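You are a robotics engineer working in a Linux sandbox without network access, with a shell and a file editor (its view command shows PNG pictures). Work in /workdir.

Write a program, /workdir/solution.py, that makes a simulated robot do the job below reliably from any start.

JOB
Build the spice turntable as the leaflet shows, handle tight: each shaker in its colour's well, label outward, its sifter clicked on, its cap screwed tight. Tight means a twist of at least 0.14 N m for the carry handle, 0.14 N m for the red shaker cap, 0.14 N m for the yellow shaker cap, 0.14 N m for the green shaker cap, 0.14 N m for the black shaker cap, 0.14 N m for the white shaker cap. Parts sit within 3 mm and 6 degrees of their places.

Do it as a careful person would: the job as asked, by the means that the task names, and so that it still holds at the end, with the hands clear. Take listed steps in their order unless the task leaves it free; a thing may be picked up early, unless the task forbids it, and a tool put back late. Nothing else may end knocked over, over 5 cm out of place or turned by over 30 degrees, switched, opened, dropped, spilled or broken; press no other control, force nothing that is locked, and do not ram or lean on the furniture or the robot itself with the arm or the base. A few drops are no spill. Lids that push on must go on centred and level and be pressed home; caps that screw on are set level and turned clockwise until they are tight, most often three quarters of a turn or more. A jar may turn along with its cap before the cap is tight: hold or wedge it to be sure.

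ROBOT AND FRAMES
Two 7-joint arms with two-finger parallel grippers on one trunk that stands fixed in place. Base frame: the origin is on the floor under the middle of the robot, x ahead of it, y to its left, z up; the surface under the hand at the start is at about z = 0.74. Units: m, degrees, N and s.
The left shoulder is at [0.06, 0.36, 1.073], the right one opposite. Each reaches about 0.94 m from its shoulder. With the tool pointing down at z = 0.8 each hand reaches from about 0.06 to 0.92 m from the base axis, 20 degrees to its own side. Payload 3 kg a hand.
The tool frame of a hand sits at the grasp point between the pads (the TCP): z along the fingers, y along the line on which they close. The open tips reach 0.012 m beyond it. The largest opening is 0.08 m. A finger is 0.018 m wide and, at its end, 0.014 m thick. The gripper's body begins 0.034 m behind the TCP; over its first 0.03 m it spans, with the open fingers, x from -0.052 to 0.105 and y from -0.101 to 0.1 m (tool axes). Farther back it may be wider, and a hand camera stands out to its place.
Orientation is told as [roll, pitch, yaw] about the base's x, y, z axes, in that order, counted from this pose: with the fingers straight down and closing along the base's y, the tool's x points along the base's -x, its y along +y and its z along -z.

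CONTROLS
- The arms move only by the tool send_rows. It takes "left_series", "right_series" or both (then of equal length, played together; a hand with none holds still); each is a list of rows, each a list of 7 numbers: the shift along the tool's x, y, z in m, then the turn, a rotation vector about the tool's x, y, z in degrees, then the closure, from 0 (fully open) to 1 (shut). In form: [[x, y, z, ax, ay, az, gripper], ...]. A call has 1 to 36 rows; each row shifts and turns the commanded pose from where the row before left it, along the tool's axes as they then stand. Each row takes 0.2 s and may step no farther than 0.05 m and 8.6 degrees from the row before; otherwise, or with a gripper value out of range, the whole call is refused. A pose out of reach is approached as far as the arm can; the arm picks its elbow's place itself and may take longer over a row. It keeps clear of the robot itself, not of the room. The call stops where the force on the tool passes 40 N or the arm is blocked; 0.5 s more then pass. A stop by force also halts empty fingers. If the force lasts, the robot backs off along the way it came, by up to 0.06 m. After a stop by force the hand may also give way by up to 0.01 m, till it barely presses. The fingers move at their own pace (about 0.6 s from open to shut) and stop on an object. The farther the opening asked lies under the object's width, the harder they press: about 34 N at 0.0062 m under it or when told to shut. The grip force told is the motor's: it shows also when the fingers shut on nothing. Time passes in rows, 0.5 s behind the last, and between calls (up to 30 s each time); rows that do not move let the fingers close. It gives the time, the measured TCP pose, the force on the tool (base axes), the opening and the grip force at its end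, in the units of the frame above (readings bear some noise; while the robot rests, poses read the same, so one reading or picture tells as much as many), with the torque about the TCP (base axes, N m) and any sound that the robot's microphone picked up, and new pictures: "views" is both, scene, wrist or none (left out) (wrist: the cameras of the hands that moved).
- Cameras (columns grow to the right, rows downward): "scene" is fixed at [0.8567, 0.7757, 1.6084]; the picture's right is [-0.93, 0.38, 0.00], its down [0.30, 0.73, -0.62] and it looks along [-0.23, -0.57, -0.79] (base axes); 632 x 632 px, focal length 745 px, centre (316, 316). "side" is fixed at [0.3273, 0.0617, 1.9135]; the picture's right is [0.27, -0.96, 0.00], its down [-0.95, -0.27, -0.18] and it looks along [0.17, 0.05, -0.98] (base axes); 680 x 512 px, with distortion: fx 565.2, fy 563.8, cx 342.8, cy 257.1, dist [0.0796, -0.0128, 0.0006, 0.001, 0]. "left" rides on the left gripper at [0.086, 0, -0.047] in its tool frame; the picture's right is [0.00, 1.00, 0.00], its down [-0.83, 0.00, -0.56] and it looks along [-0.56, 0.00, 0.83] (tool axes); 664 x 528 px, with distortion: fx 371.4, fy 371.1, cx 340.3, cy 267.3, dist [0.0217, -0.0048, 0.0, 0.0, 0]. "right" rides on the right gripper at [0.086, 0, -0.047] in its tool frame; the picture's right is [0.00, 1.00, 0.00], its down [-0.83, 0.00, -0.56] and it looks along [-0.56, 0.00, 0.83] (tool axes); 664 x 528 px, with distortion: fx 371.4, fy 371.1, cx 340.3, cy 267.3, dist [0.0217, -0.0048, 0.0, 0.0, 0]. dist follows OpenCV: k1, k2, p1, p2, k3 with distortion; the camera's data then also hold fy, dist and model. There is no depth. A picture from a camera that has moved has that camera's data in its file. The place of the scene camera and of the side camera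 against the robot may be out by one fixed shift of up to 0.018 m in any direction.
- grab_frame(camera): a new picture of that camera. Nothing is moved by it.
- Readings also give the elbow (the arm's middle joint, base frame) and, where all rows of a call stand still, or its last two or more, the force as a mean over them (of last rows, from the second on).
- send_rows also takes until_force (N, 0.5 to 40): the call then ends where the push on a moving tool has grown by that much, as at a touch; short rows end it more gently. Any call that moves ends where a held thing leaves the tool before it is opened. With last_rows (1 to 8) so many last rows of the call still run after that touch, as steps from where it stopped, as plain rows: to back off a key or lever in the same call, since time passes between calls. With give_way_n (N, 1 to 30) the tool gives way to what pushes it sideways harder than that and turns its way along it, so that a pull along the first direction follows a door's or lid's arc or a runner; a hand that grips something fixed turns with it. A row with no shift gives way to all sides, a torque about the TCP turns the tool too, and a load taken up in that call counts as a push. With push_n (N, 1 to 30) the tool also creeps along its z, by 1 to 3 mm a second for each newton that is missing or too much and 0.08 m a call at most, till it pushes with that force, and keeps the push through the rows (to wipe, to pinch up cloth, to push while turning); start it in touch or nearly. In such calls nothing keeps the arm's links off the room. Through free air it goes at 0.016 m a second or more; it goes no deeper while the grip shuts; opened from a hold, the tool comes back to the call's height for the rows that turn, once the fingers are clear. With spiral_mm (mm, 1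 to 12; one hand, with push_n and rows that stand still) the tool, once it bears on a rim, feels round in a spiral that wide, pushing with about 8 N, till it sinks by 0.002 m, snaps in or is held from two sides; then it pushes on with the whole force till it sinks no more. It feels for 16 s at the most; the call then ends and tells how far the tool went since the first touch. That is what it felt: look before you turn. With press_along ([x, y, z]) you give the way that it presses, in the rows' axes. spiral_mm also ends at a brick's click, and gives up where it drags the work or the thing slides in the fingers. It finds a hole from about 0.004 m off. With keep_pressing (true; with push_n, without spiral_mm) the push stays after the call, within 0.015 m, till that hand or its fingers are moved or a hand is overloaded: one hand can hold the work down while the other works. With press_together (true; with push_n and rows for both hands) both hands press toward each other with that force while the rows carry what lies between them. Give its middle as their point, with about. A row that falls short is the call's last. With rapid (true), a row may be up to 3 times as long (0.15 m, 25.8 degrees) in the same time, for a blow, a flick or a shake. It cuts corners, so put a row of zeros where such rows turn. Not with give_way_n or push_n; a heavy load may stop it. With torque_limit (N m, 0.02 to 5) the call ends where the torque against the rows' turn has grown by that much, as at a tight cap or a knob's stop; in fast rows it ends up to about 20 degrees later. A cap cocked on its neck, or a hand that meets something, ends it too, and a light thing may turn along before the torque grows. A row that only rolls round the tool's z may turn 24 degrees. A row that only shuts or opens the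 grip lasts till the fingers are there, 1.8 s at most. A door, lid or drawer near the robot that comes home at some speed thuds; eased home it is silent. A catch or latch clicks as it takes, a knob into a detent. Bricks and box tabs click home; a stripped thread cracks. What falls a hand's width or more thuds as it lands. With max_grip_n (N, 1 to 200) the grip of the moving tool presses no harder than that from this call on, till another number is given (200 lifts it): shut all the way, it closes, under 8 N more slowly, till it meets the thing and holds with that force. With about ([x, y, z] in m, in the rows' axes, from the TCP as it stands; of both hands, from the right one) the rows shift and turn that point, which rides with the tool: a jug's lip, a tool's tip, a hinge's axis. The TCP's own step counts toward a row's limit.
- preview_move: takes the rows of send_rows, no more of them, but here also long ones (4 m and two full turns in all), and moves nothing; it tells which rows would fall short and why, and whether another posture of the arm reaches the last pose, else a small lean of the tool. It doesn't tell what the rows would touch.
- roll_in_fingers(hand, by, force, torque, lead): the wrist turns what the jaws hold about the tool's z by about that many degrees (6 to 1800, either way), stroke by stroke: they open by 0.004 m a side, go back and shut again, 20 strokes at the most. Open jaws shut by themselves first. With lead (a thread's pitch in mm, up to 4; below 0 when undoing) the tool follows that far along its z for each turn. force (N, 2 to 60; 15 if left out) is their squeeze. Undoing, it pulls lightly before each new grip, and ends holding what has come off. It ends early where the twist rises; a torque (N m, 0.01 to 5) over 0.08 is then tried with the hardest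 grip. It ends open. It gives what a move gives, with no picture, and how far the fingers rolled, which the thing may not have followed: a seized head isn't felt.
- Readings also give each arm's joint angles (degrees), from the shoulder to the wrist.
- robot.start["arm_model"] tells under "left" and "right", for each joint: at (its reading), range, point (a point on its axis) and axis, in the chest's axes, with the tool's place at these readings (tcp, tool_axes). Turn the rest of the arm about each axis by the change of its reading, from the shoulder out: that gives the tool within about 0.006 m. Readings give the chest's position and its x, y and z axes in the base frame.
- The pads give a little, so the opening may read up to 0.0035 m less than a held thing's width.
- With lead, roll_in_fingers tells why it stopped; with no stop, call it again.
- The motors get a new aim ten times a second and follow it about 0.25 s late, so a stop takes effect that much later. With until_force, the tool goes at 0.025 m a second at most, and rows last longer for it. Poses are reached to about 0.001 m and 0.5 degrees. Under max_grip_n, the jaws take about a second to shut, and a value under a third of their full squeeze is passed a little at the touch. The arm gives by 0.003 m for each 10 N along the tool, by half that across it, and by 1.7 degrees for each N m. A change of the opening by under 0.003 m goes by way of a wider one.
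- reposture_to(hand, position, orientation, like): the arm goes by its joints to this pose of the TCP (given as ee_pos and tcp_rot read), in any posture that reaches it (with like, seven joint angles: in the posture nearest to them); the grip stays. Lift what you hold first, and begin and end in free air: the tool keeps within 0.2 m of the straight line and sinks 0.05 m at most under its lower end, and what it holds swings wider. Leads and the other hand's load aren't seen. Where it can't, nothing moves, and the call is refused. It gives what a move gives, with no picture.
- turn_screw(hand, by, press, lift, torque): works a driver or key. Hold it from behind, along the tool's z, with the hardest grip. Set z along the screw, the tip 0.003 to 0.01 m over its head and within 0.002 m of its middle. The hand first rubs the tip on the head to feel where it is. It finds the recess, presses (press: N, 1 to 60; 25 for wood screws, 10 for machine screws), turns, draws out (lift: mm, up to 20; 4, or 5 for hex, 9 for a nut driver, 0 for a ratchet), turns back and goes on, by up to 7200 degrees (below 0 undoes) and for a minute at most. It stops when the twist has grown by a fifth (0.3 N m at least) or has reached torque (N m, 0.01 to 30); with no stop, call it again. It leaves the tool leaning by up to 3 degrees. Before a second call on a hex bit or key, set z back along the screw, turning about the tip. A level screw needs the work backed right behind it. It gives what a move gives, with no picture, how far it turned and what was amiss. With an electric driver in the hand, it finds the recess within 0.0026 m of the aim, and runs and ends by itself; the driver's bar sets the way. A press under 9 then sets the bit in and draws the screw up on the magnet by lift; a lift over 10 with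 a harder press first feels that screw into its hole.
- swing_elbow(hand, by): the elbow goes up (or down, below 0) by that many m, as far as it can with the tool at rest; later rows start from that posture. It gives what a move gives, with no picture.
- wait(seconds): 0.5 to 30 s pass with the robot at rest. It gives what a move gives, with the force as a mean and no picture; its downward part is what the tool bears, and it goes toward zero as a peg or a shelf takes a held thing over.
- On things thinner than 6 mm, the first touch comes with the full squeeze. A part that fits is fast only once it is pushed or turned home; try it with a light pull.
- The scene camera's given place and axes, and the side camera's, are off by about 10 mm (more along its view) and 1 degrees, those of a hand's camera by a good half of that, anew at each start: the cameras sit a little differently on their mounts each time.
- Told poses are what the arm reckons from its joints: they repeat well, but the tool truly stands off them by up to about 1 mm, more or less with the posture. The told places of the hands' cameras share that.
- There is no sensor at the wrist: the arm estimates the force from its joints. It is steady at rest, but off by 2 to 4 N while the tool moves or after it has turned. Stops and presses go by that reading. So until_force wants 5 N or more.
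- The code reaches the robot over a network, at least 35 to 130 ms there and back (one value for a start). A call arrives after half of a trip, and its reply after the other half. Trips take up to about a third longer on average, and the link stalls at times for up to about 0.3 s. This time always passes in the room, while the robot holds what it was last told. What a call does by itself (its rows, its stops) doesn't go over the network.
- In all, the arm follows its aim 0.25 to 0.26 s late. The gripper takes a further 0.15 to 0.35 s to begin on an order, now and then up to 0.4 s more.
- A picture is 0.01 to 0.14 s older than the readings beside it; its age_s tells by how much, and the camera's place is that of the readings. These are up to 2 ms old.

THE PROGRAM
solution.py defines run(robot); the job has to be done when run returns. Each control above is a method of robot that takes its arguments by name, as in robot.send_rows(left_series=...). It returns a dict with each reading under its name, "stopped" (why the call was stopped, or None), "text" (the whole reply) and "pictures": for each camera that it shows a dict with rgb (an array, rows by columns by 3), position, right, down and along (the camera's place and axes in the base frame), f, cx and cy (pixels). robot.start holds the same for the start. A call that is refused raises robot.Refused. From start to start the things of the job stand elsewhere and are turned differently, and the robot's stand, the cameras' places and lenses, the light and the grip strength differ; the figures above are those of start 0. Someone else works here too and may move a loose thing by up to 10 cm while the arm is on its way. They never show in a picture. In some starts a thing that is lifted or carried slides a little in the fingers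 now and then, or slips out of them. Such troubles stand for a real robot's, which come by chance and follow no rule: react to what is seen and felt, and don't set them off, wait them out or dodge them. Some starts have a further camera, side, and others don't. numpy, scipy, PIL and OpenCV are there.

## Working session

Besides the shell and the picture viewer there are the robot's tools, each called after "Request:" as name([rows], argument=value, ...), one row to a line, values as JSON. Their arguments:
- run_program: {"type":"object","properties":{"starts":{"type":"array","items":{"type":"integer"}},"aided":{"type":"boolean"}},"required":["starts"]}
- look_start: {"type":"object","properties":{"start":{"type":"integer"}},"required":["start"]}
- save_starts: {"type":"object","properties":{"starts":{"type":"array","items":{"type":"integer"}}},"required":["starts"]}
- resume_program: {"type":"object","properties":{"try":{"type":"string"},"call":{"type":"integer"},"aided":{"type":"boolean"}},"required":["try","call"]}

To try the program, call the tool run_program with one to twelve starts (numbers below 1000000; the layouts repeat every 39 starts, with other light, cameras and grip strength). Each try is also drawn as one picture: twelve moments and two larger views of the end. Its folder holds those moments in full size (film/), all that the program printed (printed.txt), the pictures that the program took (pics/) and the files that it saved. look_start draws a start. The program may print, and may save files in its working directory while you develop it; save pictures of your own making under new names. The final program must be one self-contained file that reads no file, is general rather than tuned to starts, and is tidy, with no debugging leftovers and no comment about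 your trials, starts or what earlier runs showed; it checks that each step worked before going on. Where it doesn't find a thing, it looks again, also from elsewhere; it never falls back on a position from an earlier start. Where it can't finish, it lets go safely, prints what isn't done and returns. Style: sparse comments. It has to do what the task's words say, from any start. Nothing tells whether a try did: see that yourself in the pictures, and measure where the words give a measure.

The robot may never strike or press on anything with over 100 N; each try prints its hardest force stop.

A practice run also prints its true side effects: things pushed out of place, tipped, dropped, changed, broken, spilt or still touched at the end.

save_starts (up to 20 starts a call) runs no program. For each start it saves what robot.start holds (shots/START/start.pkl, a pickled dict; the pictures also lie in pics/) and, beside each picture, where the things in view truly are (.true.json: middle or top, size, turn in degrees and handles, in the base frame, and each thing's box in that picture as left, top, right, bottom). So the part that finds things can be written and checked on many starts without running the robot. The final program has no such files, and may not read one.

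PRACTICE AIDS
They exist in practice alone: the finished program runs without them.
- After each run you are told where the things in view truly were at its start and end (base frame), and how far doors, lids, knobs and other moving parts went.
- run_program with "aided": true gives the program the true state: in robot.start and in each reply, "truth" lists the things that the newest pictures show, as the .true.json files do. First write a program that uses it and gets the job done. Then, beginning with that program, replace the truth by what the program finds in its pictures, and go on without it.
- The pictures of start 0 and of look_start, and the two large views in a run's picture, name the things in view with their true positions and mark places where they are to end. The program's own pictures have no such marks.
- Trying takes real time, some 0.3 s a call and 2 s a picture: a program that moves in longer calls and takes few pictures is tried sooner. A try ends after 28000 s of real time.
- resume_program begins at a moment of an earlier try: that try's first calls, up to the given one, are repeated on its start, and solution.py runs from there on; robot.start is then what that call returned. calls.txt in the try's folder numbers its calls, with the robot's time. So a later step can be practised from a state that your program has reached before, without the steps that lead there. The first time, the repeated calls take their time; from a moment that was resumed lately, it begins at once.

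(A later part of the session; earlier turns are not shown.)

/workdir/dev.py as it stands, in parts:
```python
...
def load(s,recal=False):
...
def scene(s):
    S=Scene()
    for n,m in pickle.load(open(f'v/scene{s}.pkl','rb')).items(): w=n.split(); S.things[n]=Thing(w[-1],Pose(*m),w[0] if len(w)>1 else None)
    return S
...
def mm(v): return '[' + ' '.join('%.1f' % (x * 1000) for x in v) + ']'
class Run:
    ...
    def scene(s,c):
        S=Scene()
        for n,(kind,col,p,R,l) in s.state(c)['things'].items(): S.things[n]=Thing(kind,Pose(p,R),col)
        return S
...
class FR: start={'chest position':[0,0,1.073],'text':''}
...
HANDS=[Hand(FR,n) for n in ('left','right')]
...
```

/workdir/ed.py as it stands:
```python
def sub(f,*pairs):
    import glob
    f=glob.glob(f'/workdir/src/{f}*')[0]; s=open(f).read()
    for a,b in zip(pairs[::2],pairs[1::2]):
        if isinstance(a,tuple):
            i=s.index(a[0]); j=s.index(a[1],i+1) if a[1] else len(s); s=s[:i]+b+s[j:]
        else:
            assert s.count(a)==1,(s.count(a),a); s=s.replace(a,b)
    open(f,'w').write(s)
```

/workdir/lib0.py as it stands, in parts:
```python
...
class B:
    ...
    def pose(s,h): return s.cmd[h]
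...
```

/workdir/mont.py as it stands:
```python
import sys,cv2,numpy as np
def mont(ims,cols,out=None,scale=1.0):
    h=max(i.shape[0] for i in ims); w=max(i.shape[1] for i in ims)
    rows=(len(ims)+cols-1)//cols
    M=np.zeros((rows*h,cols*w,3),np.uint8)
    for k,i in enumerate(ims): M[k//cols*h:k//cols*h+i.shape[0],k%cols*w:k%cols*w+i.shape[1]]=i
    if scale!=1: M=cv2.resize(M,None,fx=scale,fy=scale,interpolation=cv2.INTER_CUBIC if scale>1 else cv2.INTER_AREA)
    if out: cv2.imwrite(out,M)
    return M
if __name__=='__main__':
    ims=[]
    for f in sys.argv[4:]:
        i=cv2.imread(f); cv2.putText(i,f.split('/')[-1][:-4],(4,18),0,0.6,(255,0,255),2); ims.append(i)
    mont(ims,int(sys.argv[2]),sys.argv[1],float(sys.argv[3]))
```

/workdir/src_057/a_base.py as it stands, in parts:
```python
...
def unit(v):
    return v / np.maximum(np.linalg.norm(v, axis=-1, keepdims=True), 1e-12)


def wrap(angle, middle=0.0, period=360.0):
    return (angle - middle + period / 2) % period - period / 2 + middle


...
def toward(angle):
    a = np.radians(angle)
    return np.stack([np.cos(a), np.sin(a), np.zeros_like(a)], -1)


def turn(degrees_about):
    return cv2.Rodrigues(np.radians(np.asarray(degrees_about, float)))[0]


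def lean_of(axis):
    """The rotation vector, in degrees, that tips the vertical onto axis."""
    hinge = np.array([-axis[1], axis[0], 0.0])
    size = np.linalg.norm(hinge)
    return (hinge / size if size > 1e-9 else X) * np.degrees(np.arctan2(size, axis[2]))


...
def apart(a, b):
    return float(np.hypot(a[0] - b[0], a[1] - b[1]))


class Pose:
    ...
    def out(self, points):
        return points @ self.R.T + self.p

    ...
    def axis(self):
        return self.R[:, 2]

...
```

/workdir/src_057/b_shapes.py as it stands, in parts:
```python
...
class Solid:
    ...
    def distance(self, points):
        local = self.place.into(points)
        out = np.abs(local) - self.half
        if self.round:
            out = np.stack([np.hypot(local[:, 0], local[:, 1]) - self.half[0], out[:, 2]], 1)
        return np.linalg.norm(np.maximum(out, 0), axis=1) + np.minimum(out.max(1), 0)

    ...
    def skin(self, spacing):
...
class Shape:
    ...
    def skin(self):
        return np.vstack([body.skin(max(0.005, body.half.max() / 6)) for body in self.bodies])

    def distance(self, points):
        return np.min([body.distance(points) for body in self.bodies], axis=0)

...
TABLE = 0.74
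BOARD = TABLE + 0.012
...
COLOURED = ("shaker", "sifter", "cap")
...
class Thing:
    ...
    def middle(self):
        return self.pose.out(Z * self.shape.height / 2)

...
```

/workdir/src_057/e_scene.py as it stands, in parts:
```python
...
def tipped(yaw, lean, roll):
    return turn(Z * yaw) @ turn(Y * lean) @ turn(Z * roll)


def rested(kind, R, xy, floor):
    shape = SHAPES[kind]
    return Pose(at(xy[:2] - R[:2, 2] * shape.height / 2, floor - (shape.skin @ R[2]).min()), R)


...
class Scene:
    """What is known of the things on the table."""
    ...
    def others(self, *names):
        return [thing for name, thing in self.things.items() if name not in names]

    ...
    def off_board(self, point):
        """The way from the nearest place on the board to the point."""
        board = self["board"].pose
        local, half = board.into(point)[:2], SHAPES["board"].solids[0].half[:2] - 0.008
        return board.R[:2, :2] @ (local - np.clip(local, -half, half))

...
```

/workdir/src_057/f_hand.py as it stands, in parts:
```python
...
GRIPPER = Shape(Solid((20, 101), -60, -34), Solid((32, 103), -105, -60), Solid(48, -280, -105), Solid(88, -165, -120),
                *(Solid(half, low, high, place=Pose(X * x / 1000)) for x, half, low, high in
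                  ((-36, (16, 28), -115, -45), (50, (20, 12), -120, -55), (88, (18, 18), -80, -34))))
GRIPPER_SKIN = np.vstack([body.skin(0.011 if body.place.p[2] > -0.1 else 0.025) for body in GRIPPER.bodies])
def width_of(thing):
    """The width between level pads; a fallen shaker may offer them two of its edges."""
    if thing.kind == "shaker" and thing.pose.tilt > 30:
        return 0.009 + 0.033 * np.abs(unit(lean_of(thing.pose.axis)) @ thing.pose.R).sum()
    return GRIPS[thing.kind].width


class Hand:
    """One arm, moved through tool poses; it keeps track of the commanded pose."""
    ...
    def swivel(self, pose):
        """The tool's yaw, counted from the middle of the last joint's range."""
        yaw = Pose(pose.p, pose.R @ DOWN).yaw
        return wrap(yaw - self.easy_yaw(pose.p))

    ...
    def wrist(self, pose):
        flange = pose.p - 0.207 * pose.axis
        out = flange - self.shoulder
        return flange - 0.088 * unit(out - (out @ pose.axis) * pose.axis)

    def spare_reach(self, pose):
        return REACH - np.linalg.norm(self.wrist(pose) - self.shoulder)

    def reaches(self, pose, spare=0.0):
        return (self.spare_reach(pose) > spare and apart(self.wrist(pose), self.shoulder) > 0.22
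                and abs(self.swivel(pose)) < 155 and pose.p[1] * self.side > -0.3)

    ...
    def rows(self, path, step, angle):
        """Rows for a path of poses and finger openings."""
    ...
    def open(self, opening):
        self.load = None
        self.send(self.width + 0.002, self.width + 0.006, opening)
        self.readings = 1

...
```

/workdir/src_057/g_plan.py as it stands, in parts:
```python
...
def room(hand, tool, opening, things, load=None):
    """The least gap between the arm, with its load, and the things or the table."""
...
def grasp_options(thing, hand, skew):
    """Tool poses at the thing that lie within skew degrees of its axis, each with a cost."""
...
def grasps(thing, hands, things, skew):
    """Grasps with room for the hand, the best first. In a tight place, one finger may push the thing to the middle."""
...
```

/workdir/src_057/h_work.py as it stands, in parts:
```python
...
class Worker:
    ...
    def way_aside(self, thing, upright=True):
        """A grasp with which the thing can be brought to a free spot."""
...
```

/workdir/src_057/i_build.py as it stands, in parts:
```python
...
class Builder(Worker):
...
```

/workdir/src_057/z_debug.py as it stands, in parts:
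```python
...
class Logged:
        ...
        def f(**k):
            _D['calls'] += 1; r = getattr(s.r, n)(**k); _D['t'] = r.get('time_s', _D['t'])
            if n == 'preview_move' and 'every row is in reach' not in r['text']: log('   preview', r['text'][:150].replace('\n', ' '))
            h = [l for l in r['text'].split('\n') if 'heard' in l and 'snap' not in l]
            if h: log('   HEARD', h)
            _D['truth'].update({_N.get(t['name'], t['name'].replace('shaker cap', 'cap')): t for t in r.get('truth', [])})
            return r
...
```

View /workdir/v/q.png

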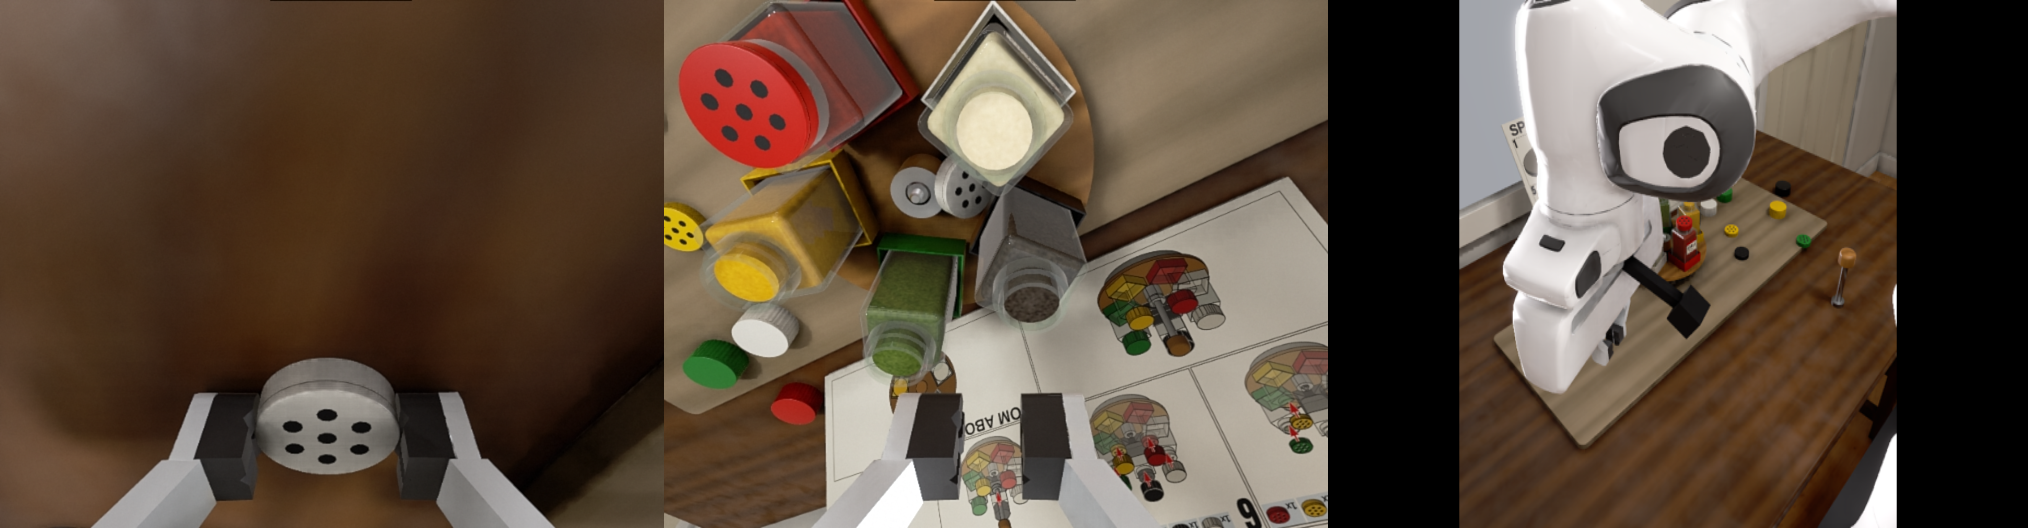

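```bash
cd /workdir && cat > t24.py <<'E'
from dev import *
Hand.can_follow=lambda *a:True
for r,c,n in (('057_start34',420,'black sifter'),('057_start37',300,'red shaker')):
    R=Run(r); S=R.scene(c); k=S[n]; S.things={m:S[m] for m in('board','leaflet','foot',n)}; W=Builder(FR); W.scene=S; W.can_follow=lambda *a:True
    print(r,k.middle,'axis',k.pose.axis,'leaflet',S['leaflet'].pose.p,S['leaflet'].pose.yaw,S['leaflet'].skin.min(0),S['leaflet'].skin.max(0))
    h=W.hands[1]
    for skew in (76,130):
        O=list(grasp_options(k,h,skew)); rs=sorted(((room(h,t,width_of(k)+.008,S.others(n)),i) for i,(_,_,t) in enumerate(O)),reverse=True)
        print(skew,len(O),len(list(islice(grasps(k,W.hands,S.others(n),skew),50))))
        for g,i in rs[:4]: t=O[i][2]; print('  room %.3f'%g,'lean',lean_of(-t.axis).round(),'axis',t.axis.round(2),'swivel %.0f reach %.3f'%(h.swivel(t),h.spare_reach(t)),'closing',t.R[:,1].round(2))
    print(W.way_aside(k),W.way_aside(k,False))
E
python3 t24.py; cat src/a_base.py | sed -n '1,200p'; python3 - <<'E'
import pickle,glob
s=pickle.load(open(glob.glob('/workdir/shots/*/start.pkl')[0],'rb'))
print(s['arm_model']['right'])
E
```

```text
057_start34 [ 0.8965 -0.1535  0.7448] axis [0. 0. 1.] leaflet [0.8823 0.1207 0.8746] 0.006901894451852438 [ 0.8081 -0.0894  0.661 ] [1.1038 0.3307 1.0032]
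76 576 0
  room -0.002 lean [ 27. -48.   0.] axis [ 0.71  0.41 -0.57] swivel 151 reach 0.014 closing [ 0.5  -0.87  0.  ]
  room -0.003 lean [ 25. -43.   0.] axis [ 0.66  0.38 -0.64] swivel 151 reach 0.014 closing [ 0.5  -0.87  0.  ]
  room -0.004 lean [ 22. -39.   0.] axis [ 0.61  0.35 -0.71] swivel 151 reach 0.015 closing [ 0.5  -0.87  0.  ]
  room -0.006 lean [ 22. -39.   0.] axis [ 0.61  0.35 -0.71] swivel 151 reach 0.012 closing [ 0.5  -0.87  0.  ]
130 576 0
  room -0.002 lean [ 27. -48.   0.] axis [ 0.71  0.41 -0.57] swivel 151 reach 0.014 closing [ 0.5  -0.87  0.  ]
  room -0.003 lean [ 25. -43.   0.] axis [ 0.66  0.38 -0.64] swivel 151 reach 0.014 closing [ 0.5  -0.87  0.  ]
  room -0.004 lean [ 22. -39.   0.] axis [ 0.61  0.35 -0.71] swivel 151 reach 0.015 closing [ 0.5  -0.87  0.  ]
  room -0.006 lean [ 22. -39.   0.] axis [ 0.61  0.35 -0.71] swivel 151 reach 0.012 closing [ 0.5  -0.87  0.  ]
None None
057_start37 [ 0.8646 -0.1724  0.761 ] axis [ 0.9198 -0.3924  0.0054] leaflet [0.8864 0.1365 0.8738] -1.2472948662412915 [ 0.8076 -0.0783  0.6601] [1.1124 0.3481 1.0024]
76 0 0
130 90 0
  room -0.011 lean [ -8. -18.   0.] axis [ 0.31 -0.13 -0.94] swivel -80 reach -0.008 closing [0.39 0.92 0.  ]
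  room -0.011 lean [ -8. -18.   0.] axis [ 0.31 -0.13 -0.94] swivel 100 reach -0.008 closing [-0.39 -0.92  0.  ]
  room -0.013 lean [ -8. -18.   0.] axis [ 0.31 -0.13 -0.94] swivel 100 reach -0.009 closing [-0.39 -0.92  0.  ]
  room -0.013 lean [ -8. -18.   0.] axis [ 0.31 -0.13 -0.94] swivel -80 reach -0.009 closing [0.39 0.92 0.  ]
None None
"""Builds the spice turntable: ring, deck, shakers, sifters, caps, handle."""
import re
from collections import namedtuple
from contextlib import suppress
from functools import cache, cached_property
from itertools import combinations, islice, permutations, product
from operator import attrgetter, itemgetter

import cv2
import numpy as np
from scipy.optimize import least_squares
from scipy.spatial.transform import Rotation

X, Y, Z = np.eye(3)
DOWN = np.diag([-1.0, 1.0, -1.0])


class Trouble(Exception):
    """A step did not work; the caller may try it again."""


class OutOfReach(Trouble):
    """A move was not begun, since the arm could not finish it."""


class SeatMoved(Trouble):
    """The part that another one is to go on is not where it was."""


# ---------------------------------------------------------------- geometry

def unit(v):
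    return v / np.maximum(np.linalg.norm(v, axis=-1, keepdims=True), 1e-12)


def wrap(angle, middle=0.0, period=360.0):
    return (angle - middle + period / 2) % period - period / 2 + middle


def heading(v):
    return np.degrees(np.arctan2(v[1], v[0]))


def toward(angle):
    a = np.radians(angle)
    return np.stack([np.cos(a), np.sin(a), np.zeros_like(a)], -1)


def turn(degrees_about):
    return cv2.Rodrigues(np.radians(np.asarray(degrees_about, float)))[0]


def lean_of(axis):
    """The rotation vector, in degrees, that tips the vertical onto axis."""
    hinge = np.array([-axis[1], axis[0], 0.0])
    size = np.linalg.norm(hinge)
    return (hinge / size if size > 1e-9 else X) * np.degrees(np.arctan2(size, axis[2]))


def at(xy, z):
    return np.array([xy[0], xy[1], z])


def apart(a, b):
    return float(np.hypot(a[0] - b[0], a[1] - b[1]))


class Pose:
    def __init__(self, p=(0.0, 0.0, 0.0), R=np.eye(3)):
        self.p, self.R = np.array(p, float), np.array(R, float)

    def __matmul__(self, other):
        return Pose(self.p + self.R @ other.p, self.R @ other.R)

    def inverse(self):
        return Pose(-self.p @ self.R, self.R.T)

    def out(self, points):
        return points @ self.R.T + self.p

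    def into(self, points):
        return (points - self.p) @ self.R

    def shifted(self, by):
        return Pose(self.p + by, self.R)

    def spun(self, angle):
        return Pose(self.p, turn(Z * angle) @ self.R)

    def at_height(self, z):
        return Pose(at(self.p, z), self.R)

    @property
    def axis(self):
        return self.R[:, 2]

    @property
    def tilt(self):
        return float(np.linalg.norm(lean_of(self.axis)))

    @property
    def yaw(self):
        return heading(turn(-lean_of(self.axis)) @ self.R[:, 0])


def tool_axes(yaw, pitch=0.0):
    return turn(Z * yaw) @ turn(Y * pitch) @ DOWN


{'at': [20.88, -3.13, 4.73, 127.19, 0.32, 55.87, 25.49], 'range': [[-164.0, 164.0], [-99.0, 99.0], [-164.0, 164.0], [6.0, 174.0], [-164.0, 164.0], [-33.0, 179.0], [-209.0, 119.0]], 'point': [[0.06, -0.36, 0.0], [0.06, -0.36, 0.0], [0.0439, -0.3662, 0.3155], [0.1181, -0.3305, 0.32], [0.447, -0.1737, 0.1732], [0.447, -0.1737, 0.1732], [0.5265, -0.1359, 0.0663]], 'axis': [[0.0, 0.0, 1.0], [-0.3564, 0.9344, 0.0], [-0.0511, -0.0195, 0.9985], [-0.4321, 0.9018, -0.0045], [0.7481, 0.3557, -0.5602], [-0.4293, 0.9032, 0.0001], [0.0009, 0.0005, -1.0]], 'slides': [False, False, False, False, False, False, False], 'tcp': [0.5266, -0.1358, -0.0337], 'tool_axes': [[-1.0, 0.0011, -0.0009], [0.0011, 1.0, 0.0005], [0.0009, 0.0005, -1.0]]}
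```

```bash
cd /workdir && python3 - <<'E'
from dev import *
ims=[]
for r,a,b in (('057_start34',446,459),('057_start37',329,342)):
    R=Run(r); cs=[c for c in sorted(R.v) if a<c<b]; ims.append(np.hstack([cv2.imread(R.files[c])[:420] for c in cs[:3]]))
cv2.imwrite('v/p.png',np.vstack(ims))
E
```

```text
(no output)
```

View /workdir/v/p.png

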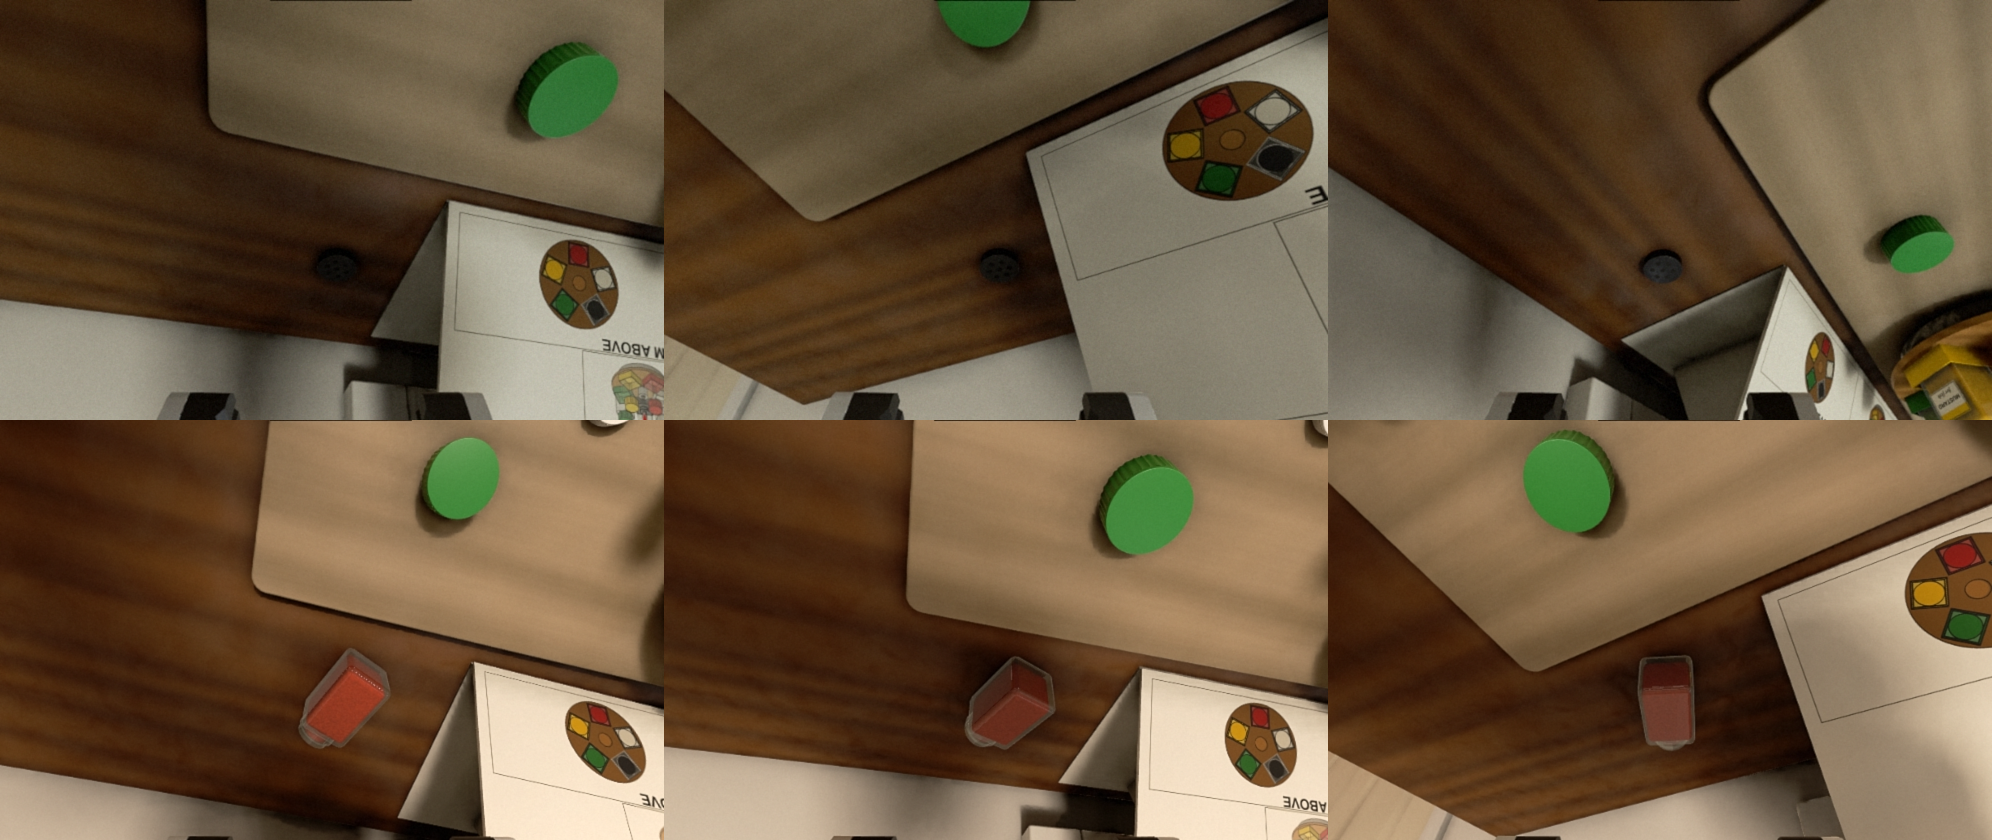

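```bash
cd /workdir && cat >> t24.py <<'E'
    L=S['leaflet']
    def parts(t):
        w=h.wrist(t); fa=w+np.outer((0,.05,.1,.15),unit(h.shoulder+Z*.1-w))
        return [round(1000*L.distance(t.out(b.skin(.005))).min()) for b in GRIPPER.bodies],round(1000*(L.distance(fa).min()-.08)),round(1000*(t.out(GRIPPER_SKIN)[:,2].min()-TABLE))
    if 'shaker' in n:
        for s in (1,-1):
          for pitch in range(-55,56,5):
            cl=s*unit(lean_of(k.pose.axis)); way=turn(cl*pitch)@-Z
            for pinch in (.054,.03,.015):
                t=Pose(k.pose.out(Z*pinch)-way*.002,np.c_[np.cross(cl,way),cl,way])
                if h.spare_reach(t)>-.02 and pitch%10==0 and pinch!=.03: print(s,pitch,pinch,'sw %.0f reach %.3f'%(h.swivel(t),h.spare_reach(t)),parts(t))
    else:
        for a in range(0,360,15):
          for pitch in (-50,-35,-25,25,35,50):
            cl=toward(a); way=turn(cl*pitch)@-Z; t=Pose(k.pose.out(Z*.008)-way*.0083,np.c_[np.cross(cl,way),cl,way])
            if h.spare_reach(t)>-.014 and min(parts(t)[0])>-10: print(a,pitch,'sw %.0f reach %.3f'%(h.swivel(t),h.spare_reach(t)),parts(t))
E
python3 t24.py | grep sw\ 
```

```text
120 -50 sw -29 reach 0.016 ([-1, 20, 76, 71, 44, 88, 89], 110, -46)
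120 -35 sw -29 reach 0.006 ([-7, 6, 58, 41, 34, 84, 89], 114, -18)
135 -50 sw -14 reach 0.011 ([19, 40, 93, 86, 50, 104, 107], 123, -46)
135 -35 sw -14 reach -0.002 ([10, 25, 70, 52, 36, 99, 109], 119, -18)
150 -50 sw 1 reach -0.005 ([42, 61, 106, 97, 57, 117, 122], 136, -46)
300 35 sw 151 reach 0.006 ([-7, 6, 58, 41, 63, 43, 17], 114, 22)
300 50 sw 151 reach 0.016 ([-1, 20, 76, 71, 67, 56, 31], 110, 3)
315 35 sw 166 reach -0.002 ([10, 25, 70, 52, 78, 41, 7], 119, 22)
315 50 sw 166 reach 0.011 ([19, 40, 93, 86, 82, 58, 26], 123, 3)
330 50 sw -179 reach -0.005 ([42, 61, 106, 97, 97, 61, 24], 136, 3)
1 -50 0.054 sw -81 reach 0.030 ([-12, -18, 42, 30, 60, 59, 52], 126, -37)
1 -50 0.015 sw -82 reach 0.058 ([-19, -2, 64, 61, 56, 60, 54], 147, -37)
1 -40 0.054 sw -81 reach 0.023 ([-10, -16, 43, 22, 63, 61, 52], 124, -20)
1 -40 0.015 sw -82 reach 0.052 ([-17, -9, 60, 50, 57, 64, 53], 145, -20)
1 -30 0.054 sw -81 reach 0.012 ([-8, -14, 44, 14, 67, 63, 52], 120, -1)
1 -30 0.015 sw -82 reach 0.041 ([-16, -12, 56, 37, 60, 67, 55], 141, -1)
1 -20 0.054 sw -81 reach -0.005 ([-4, -12, 47, 11, 71, 66, 54], 113, 19)
1 -20 0.015 sw -82 reach 0.025 ([-16, -11, 51, 25, 62, 69, 59], 134, 18)
1 -10 0.015 sw -82 reach 0.004 ([-14, -11, 48, 16, 66, 71, 63], 124, 38)
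-1 10 0.015 sw 98 reach 0.004 ([-14, -11, 48, 16, 53, 84, 93], 124, 53)
-1 20 0.054 sw 99 reach -0.005 ([-4, -12, 47, 11, 54, 89, 102], 113, 47)
-1 20 0.015 sw 98 reach 0.025 ([-16, -11, 51, 25, 51, 80, 87], 134, 47)
-1 30 0.054 sw 99 reach 0.012 ([-8, -14, 44, 14, 51, 85, 95], 120, 36)
-1 30 0.015 sw 98 reach 0.041 ([-16, -12, 56, 37, 49, 77, 81], 141, 36)
-1 40 0.054 sw 99 reach 0.023 ([-10, -16, 43, 22, 49, 81, 88], 124, 24)
-1 40 0.015 sw 98 reach 0.052 ([-17, -9, 60, 50, 46, 75, 77], 145, 23)
-1 50 0.054 sw 99 reach 0.030 ([-12, -18, 42, 30, 47, 78, 81], 126, 11)
-1 50 0.015 sw 98 reach 0.058 ([-19, -2, 64, 61, 43, 73, 75], 147, 11)
```

```bash
cd /workdir && cat > t25.py <<'E'
from dev import *
seen={}
for d in sorted(glob.glob('runs/04[3-6]_*')+glob.glob('runs/05[267]_*')):
    n=int(d.split('start')[1]); st=sorted(glob.glob(d+'/state_*'),key=lambda f:int(f.split('_')[-1][:-4]))
    if st: seen[n%39]=pickle.load(open(st[0],'rb'))
print(len(seen)); rows=[]; LE=[]
for n,st in seen.items():
    T={m:Thing(k,Pose(p,R),c) for m,(k,c,p,R,l) in st['things'].items()}; L=T['leaflet']; lo=L.skin.min(0); LE.append((round(lo[0],2),round(lo[1],2)))
    for m,k in T.items():
        if m in('board','leaflet','foot'): continue
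        d=L.distance(k.skin).min()
        if d<.085: rows.append((round(d*1000),n,m,'tilt %.0f'%k.pose.tilt,k.middle[:2].round(3),(k.middle-lo)[:2].round(3),round(min(apart(h.shoulder,k.middle) for h in HANDS),3)))
for r in sorted(rows,key=lambda r:r[0]): print(*r)
from collections import Counter
print(sorted(Counter((float(a),float(b)) for a,b in LE).items()))
pickle.dump(seen,open('v/layouts.pkl','wb'))
E
python3 t25.py; grep -h -B1 "slipped" runs/04[456]_*/log.txt runs/05[267]_*/log.txt | grep "TROUBLE" | awk '{print $(NF-1)}' | sort | uniq -c; grep -l "slipped" runs/04[456]_*/log.txt runs/05[267]_*/log.txt | wc -l
```

```text
38
16 33 white shaker tilt 0 [ 0.865 -0.015] [-0.043  0.075] 0.876
18 38 white sifter tilt 0 [ 0.774 -0.093] [-0.034 -0.003] 0.762
20 17 ring tilt 0 [0.814 0.24 ] [-0.047  0.329] 0.763
22 27 ring tilt 0 [0.84  0.206] [-0.05   0.285] 0.795
25 16 yellow cap tilt 0 [0.765 0.081] [-0.044  0.089] 0.758
27 25 red cap tilt 0 [ 0.817 -0.115] [ 0.007 -0.048] 0.796
27 35 red cap tilt 0 [ 0.829 -0.104] [ 0.013 -0.045] 0.811
28 21 yellow sifter tilt 0 [ 0.865 -0.165] [ 0.057 -0.042] 0.828
28 23 red sifter tilt 0 [ 0.765 -0.077] [-0.044  0.003] 0.76
28 14 ring tilt 0 [0.853 0.251] [-0.055  0.341] 0.8
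29 7 white sifter tilt 0 [ 0.766 -0.056] [-0.041 -0.017] 0.769
30 21 black sifter tilt 0 [ 0.762 -0.104] [-0.046  0.019] 0.747
31 36 black sifter tilt 0 [0.764 0.015] [-0.044  0.008] 0.784
33 19 white sifter tilt 0 [ 0.883 -0.118] [ 0.023 -0.044] 0.858
33 5 yellow sifter tilt 0 [ 0.758 -0.009] [-0.049  0.082] 0.782
33 7 green cap tilt 0 [0.755 0.045] [-0.053  0.084] 0.763
35 3 deck tilt 0 [0.685 0.497] [-0.126  0.402] 0.64
35 7 yellow sifter tilt 0 [ 0.862 -0.091] [ 0.055 -0.051] 0.846
35 30 red sifter tilt 0 [0.808 0.022] [-0.05  0.05] 0.821
35 33 black cap tilt 0 [ 0.881 -0.138] [-0.027 -0.048] 0.851
36 27 red shaker tilt 0 [ 0.832 -0.088] [-0.057 -0.009] 0.819
38 29 green cap tilt 0 [0.756 0.303] [-0.058  0.346] 0.698
39 9 white sifter tilt 0 [0.811 0.055] [-0.055  0.006] 0.811
39 14 black cap tilt 0 [ 0.884 -0.145] [-0.024 -0.055] 0.851
39 29 black cap tilt 0 [ 0.818 -0.104] [ 0.004 -0.06 ] 0.8
39 34 black shaker tilt 0 [0.745 0.268] [-0.064  0.357] 0.691
40 25 green cap tilt 0 [ 0.756 -0.028] [-0.054  0.039] 0.772
40 2 ring tilt 0 [0.739 0.305] [-0.068  0.345] 0.681
40 6 black sifter tilt 0 [0.752 0.061] [-0.057  0.006] 0.753
40 7 ring tilt 0 [0.74  0.306] [-0.068  0.346] 0.682
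41 15 ring tilt 0 [0.84  0.354] [-0.068  0.345] 0.78
41 22 ring tilt 0 [0.74  0.306] [-0.068  0.346] 0.683
41 1 ring tilt 0 [0.74  0.205] [-0.068  0.345] 0.697
41 10 ring tilt 0 [0.803 0.2  ] [-0.066  0.332] 0.76
43 22 white cap tilt 0 [0.745 0.034] [-0.064  0.074] 0.759
43 1 green cap tilt 0 [ 0.745 -0.06 ] [-0.063  0.08 ] 0.748
43 4 green cap tilt 0 [0.796 0.089] [-0.063  0.08 ] 0.785
44 20 red sifter tilt 0 [ 0.761 -0.032] [-0.051 -0.029] 0.774
45 8 ring tilt 0 [0.739 0.356] [-0.071  0.322] 0.679
45 20 ring tilt 0 [0.741 0.355] [-0.072  0.357] 0.681
45 23 yellow sifter tilt 0 [ 0.75  -0.004] [-0.06   0.076] 0.776
45 25 ring tilt 0 [0.739 0.305] [-0.071  0.372] 0.681
45 3 ring tilt 0 [0.74  0.354] [-0.071  0.259] 0.68
46 11 ring tilt 0 [0.74  0.305] [-0.074  0.329] 0.683
46 11 white shaker tilt 0 [ 0.742 -0.018] [-0.072  0.006] 0.763
46 12 deck tilt 0 [0.782 0.446] [-0.076  0.537] 0.727
46 15 white shaker tilt 0 [ 0.86  -0.048] [-0.048 -0.057] 0.859
46 0 handle tilt 0 [0.762 0.005] [-0.058  0.086] 0.786
46 5 white sifter tilt 37 [ 0.794 -0.151] [-0.013 -0.061] 0.763
47 22 deck tilt 0 [0.685 0.449] [-0.124  0.489] 0.631
47 4 deck tilt 0 [0.736 0.497] [-0.123  0.489] 0.69
47 4 black sifter tilt 0 [ 0.803 -0.02 ] [-0.056 -0.029] 0.817
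47 30 deck tilt 0 [0.737 0.447] [-0.121  0.474] 0.682
47 32 deck tilt 0 [0.735 0.499] [-0.134  0.456] 0.689
47 32 yellow shaker tilt 0 [0.8  0.07] [-0.068  0.027] 0.795
47 34 black sifter tilt 0 [ 0.897 -0.154] [ 0.088 -0.064] 0.862
47 37 ring tilt 0 [0.74  0.255] [-0.067  0.334] 0.688
47 38 deck tilt 0 [0.685 0.399] [-0.122  0.489] 0.626
48 12 red cap tilt 0 [0.789 0.003] [-0.068  0.094] 0.812
48 30 ring tilt 0 [0.791 0.282] [-0.067  0.309] 0.735
48 38 yellow sifter tilt 0 [ 0.854 -0.154] [ 0.047 -0.064] 0.82
50 9 ring tilt 0 [0.79  0.406] [-0.076  0.357] 0.731
50 22 red sifter tilt 0 [ 0.766 -0.092] [-0.042 -0.052] 0.756
51 19 deck tilt 0 [0.732 0.4  ] [-0.128  0.474] 0.673
52 13 black cap tilt 0 [ 0.839 -0.094] [ 0.033 -0.073] 0.823
52 38 ring tilt 0 [0.729 0.255] [-0.078  0.345] 0.677
53 0 yellow shaker tilt 0 [ 0.745 -0.064] [-0.074  0.016] 0.746
53 30 white cap tilt 0 [ 0.786 -0.034] [-0.071 -0.007] 0.796
53 32 ring tilt 0 [0.79  0.356] [-0.078  0.313] 0.73
54 11 white cap tilt 18 [ 0.807 -0.099] [-0.007 -0.075] 0.792
54 15 green cap tilt 0 [0.834 0.061] [-0.074  0.052] 0.83
54 9 red cap tilt 0 [0.791 0.123] [-0.075  0.074] 0.769
54 6 black cap tilt 0 [ 0.811 -0.012] [ 0.003 -0.068] 0.828
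55 23 yellow cap tilt 0 [ 0.84  -0.148] [ 0.03  -0.068] 0.808
55 28 black cap tilt 0 [ 0.786 -0.1  ] [-0.02 -0.07] 0.772
56 12 black shaker tilt 0 [0.774 0.27 ] [-0.084  0.361] 0.719
57 20 deck tilt 0 [0.686 0.498] [-0.127  0.501] 0.641
58 11 black sifter tilt 0 [ 0.894 -0.099] [ 0.08  -0.074] 0.874
58 1 black cap tilt 0 [ 0.828 -0.219] [ 0.02  -0.079] 0.781
58 35 white cap tilt 0 [ 0.738 -0.033] [-0.078  0.026] 0.752
58 36 green cap tilt 0 [ 0.814 -0.071] [ 0.006 -0.078] 0.808
59 28 green cap tilt 0 [0.728 0.013] [-0.079  0.042] 0.752
60 16 green sifter tilt 0 [ 0.893 -0.083] [ 0.084 -0.075] 0.878
62 16 black cap tilt 0 [ 0.789 -0.085] [-0.02  -0.078] 0.779
64 10 red cap tilt 0 [ 0.785 -0.133] [-0.084 -0.   ] 0.76
65 37 red shaker tilt 90 [ 0.865 -0.172] [ 0.057 -0.094] 0.826
66 7 deck tilt 0 [0.744 0.527] [-0.064  0.566] 0.704
66 35 green cap tilt 0 [ 0.744 -0.104] [-0.072 -0.045] 0.731
67 27 deck tilt 0 [0.729 0.364] [-0.16   0.443] 0.669
69 25 white sifter tilt 0 [ 0.745 -0.114] [-0.065 -0.047] 0.728
70 17 green cap tilt 0 [ 0.887 -0.18 ] [ 0.026 -0.091] 0.846
70 23 ring tilt 0 [0.722 0.246] [-0.088  0.326] 0.671
70 24 red cap tilt 0 [ 0.737 -0.026] [-0.076 -0.046] 0.755
70 5 deck tilt 0 [0.659 0.398] [-0.149  0.489] 0.6
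70 34 green cap tilt 0 [ 0.717 -0.072] [-0.091  0.018] 0.718
71 8 yellow sifter tilt 0 [0.729 0.064] [-0.081  0.03 ] 0.732
74 20 white shaker tilt 0 [0.714 0.099] [-0.098  0.101] 0.704
74 2 red sifter tilt 0 [ 0.833 -0.131] [ 0.026 -0.091] 0.807
77 31 yellow sifter tilt 0 [ 0.856 -0.073] [ 0.052 -0.093] 0.847
78 36 deck tilt 0 [0.661 0.516] [-0.147  0.509] 0.621
79 20 red cap tilt 0 [ 0.824 -0.103] [ 0.012 -0.1  ] 0.806
79 27 green cap tilt 0 [ 0.832 -0.16 ] [-0.057 -0.081] 0.798
80 23 white cap tilt 0 [ 0.76  -0.158] [-0.049 -0.078] 0.728
82 9 deck tilt 0 [0.756 0.606] [-0.111  0.557] 0.738
82 6 deck tilt 0 [0.722 0.63 ] [-0.087  0.575] 0.714
82 29 red sifter tilt 0 [ 0.728 -0.087] [-0.085 -0.043] 0.722
83 10 green cap tilt 0 [ 0.806 -0.212] [-0.064 -0.08 ] 0.76
83 35 black shaker tilt 0 [0.709 0.329] [-0.106  0.387] 0.65
84 8 deck tilt 0 [0.649 0.528] [-0.162  0.494] 0.612
84 5 black cap tilt 0 [ 0.703 -0.073] [-0.104  0.018] 0.704
85 0 ring tilt 0 [0.707 0.269] [-0.113  0.35 ] 0.653
[((0.8, 0.02), 1), ((0.81, -0.14), 1), ((0.81, -0.12), 1), ((0.81, -0.09), 3), ((0.81, -0.08), 2), ((0.81, -0.07), 1), ((0.81, -0.04), 4), ((0.81, -0.03), 1), ((0.81, -0.02), 2), ((0.81, -0.01), 1), ((0.81, -0.0), 1), ((0.81, 0.01), 1), ((0.81, 0.02), 1), ((0.81, 0.03), 1), ((0.81, 0.06), 1), ((0.81, 0.1), 1), ((0.82, -0.08), 1), ((0.82, -0.06), 1), ((0.86, -0.14), 1), ((0.86, -0.09), 2), ((0.86, -0.07), 1), ((0.86, -0.03), 1), ((0.86, 0.01), 1), ((0.87, -0.13), 1), ((0.87, 0.04), 1), ((0.87, 0.05), 1), ((0.89, -0.08), 1), ((0.91, -0.09), 2), ((0.91, 0.01), 1)]
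      2 cap
      2 deck
     10 shaker
      2 sifter
     53 the
19
```

```bash
cd /workdir && cat > t26.py <<'E'
# can parts near the leaflet be taken and parked?
from dev import *
Hand.can_follow=lambda *a:True
LAY=pickle.load(open('v/layouts.pkl','rb')); N=int(sys.argv[1])
for what in sys.argv[2:]:
    kind=what.replace('lying','shaker'); rng=np.random.default_rng(1); bad=[]; t0=time.time(); n=0; worst=0
    while n<N:
        st=list(LAY.values())[rng.integers(len(LAY))]; S=Scene()
        S.things={m:Thing(k,Pose(p,R),c) for m,(k,c,p,R,l) in st['things'].items() if m in('board','leaflet','foot')}
        xy=np.array([rng.uniform(.7,.94),rng.uniform(-.3,.12),0]); yaw=rng.uniform(0,360)
        k=Thing(kind,rested(kind,tipped(yaw,90*(what=='lying'),0),xy,TABLE if S.off_board(xy).any() else BOARD),'white' if kind in COLOURED else None)
        gap=S['leaflet'].distance(k.skin).min()
        if not .022<gap<.1 or apart(xy,HANDS[1].shoulder)>.878 or S['board'].distance(k.skin).min()<-.001 or S['foot'].distance(k.skin).min()<.02: continue
        n+=1; S.things[k.name]=k; W=Builder(FR); W.scene=S; W.can_follow=lambda *a:True; t1=time.time()
        g=W.some_way_aside(k) if hasattr(W,'some_way_aside') else W.way_aside(k) or k.pose.tilt>3 and W.way_aside(k,upright=False)
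        worst=max(worst,time.time()-t1)
        if not g: bad.append('%s gap %.0f r %.3f yaw %.0f %s'%(mm((k.middle-S['leaflet'].skin.min(0))[:2]),gap*1000,apart(xy,HANDS[1].shoulder),wrap(yaw,0,{'shaker':90,'lying':360}.get(what,1e-6)),'G' if next(grasps(k,W.hands,S.others(k.name),130),None) else ''))
    print(what,len(bad),'of',N,round(time.time()-t0),'worst %.0f'%worst); print('   '+'\n   '.join(bad[:14]),flush=True)
E
(timeout 280 python3 t26.py 50 sifter cap handle > v/a.txt 2>&1 & timeout 280 python3 t26.py 50 shaker lying > v/b.txt 2>&1; wait); cat v/a.txt v/b.txt
```

```text
sifter 1 of 50 9 worst 1
   [93.0 -58.6] gap 44 r 0.859 yaw 0 
cap 1 of 50 9 worst 1
   [93.0 -58.6] gap 40 r 0.859 yaw 0 
handle 0 of 50 6 worst 0
   
shaker 1 of 50 2 worst 0
   [93.0 -58.6] gap 36 r 0.859 yaw -13 
lying 7 of 50 9 worst 1
   [-57.0 81.5] gap 32 r 0.797 yaw 76 
   [54.0 -67.8] gap 26 r 0.856 yaw 57 
   [27.0 -61.3] gap 33 r 0.819 yaw 153 
   [31.1 -87.5] gap 55 r 0.829 yaw 149 
   [83.7 -134.6] gap 90 r 0.849 yaw -54 
   [62.0 -132.1] gap 87 r 0.821 yaw -62 
   [78.4 -116.6] gap 75 r 0.856 yaw 123 
```

```bash
cd /workdir && python3 - <<'E'
from ed import sub
sub('f_', '''    def reaches(self, pose, spare=0.0):''', '''    def reaches(self, pose, spare=0.0, swivel=155):''',
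 'and abs(self.swivel(pose)) < 155 and', 'and abs(self.swivel(pose)) < swivel and')
sub('g_', '''        nudges = [(along, 0, up) for along in (0, 6, -8) for up in (0, 4, 8)]
''', '''        nudges = [(along, 0, up) for along in (0, 6, -8, -22, -36)[:3 if skew < 90 else 5] for up in (0, 4, 8)]
''',
'''    for around in range(0, 360, 90 if''', '''    strain = (-0.014, 171) if skew > 30 else ()
    for around in range(0, 360, 90 if''',
'hand.reaches(tool, -0.014 * (skew > 30))', 'hand.reaches(tool, *strain)',
'''                cost -= 1000 * min(hand.spare_reach(tool), 0)
''', '''                cost += 1000 * max(-hand.spare_reach(tool), 0) + max(abs(hand.swivel(tool)) - 155, 0) / 2
''',
'''(skew > 30 and thing.kind in ("sifter", "cap"))''', '''(skew > 30 and (thing.kind in ("sifter", "cap") or skew > 90))''')
E
(timeout 280 python3 t26.py 200 sifter cap > v/a.txt 2>&1 & timeout 280 python3 t26.py 150 shaker lying handle > v/b.txt 2>&1; wait); cat v/a.txt v/b.txt; python3 t24.py | grep -v "sw \|room"
```

```text
sifter 0 of 200 34 worst 1
   
cap 0 of 200 34 worst 1
   
shaker 2 of 150 6 worst 0
   [93.0 -58.6] gap 36 r 0.859 yaw -13 
   [100.0 -66.4] gap 42 r 0.865 yaw -19 
lying 17 of 150 28 worst 2
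   [54.0 -67.8] gap 26 r 0.856 yaw 57 
   [27.0 -61.3] gap 33 r 0.819 yaw 153 
   [31.1 -87.5] gap 55 r 0.829 yaw 149 
   [83.7 -134.6] gap 90 r 0.849 yaw -54 
   [62.0 -132.1] gap 87 r 0.821 yaw -62 
   [78.4 -116.6] gap 75 r 0.856 yaw 123 
   [105.2 -133.7] gap 93 r 0.877 yaw 49 
   [39.9 -71.9] gap 44 r 0.836 yaw 161 
   [22.2 -108.4] gap 66 r 0.847 yaw -77 
   [42.2 -131.1] gap 88 r 0.857 yaw -77 
   [89.6 -98.8] gap 56 r 0.866 yaw 119 
   [70.1 -141.8] gap 97 r 0.872 yaw -131 
   [43.3 -63.7] gap 27 r 0.832 yaw 141 
   [40.8 -86.1] gap 40 r 0.810 yaw -56 
handle 0 of 150 19 worst 0
   
057_start34 [ 0.8965 -0.1535  0.7448] axis [0. 0. 1.] leaflet [0.8823 0.1207 0.8746] 0.006901894451852438 [ 0.8081 -0.0894  0.661 ] [1.1038 0.3307 1.0032]
76 624 27
130 624 27
Grasp(hand=<dev.Hand object at 0x7f2735bccb00>, tool=<dev.Pose object at 0x7f271b8b6510>, opening=0.05) Grasp(hand=<dev.Hand object at 0x7f2735bccb00>, tool=<dev.Pose object at 0x7f271b876ed0>, opening=0.05)
057_start37 [ 0.8646 -0.1724  0.761 ] axis [ 0.9198 -0.3924  0.0054] leaflet [0.8864 0.1365 0.8738] -1.2472948662412915 [ 0.8076 -0.0783  0.6601] [1.1124 0.3481 1.0024]
76 0 0
130 150 0
None None
```

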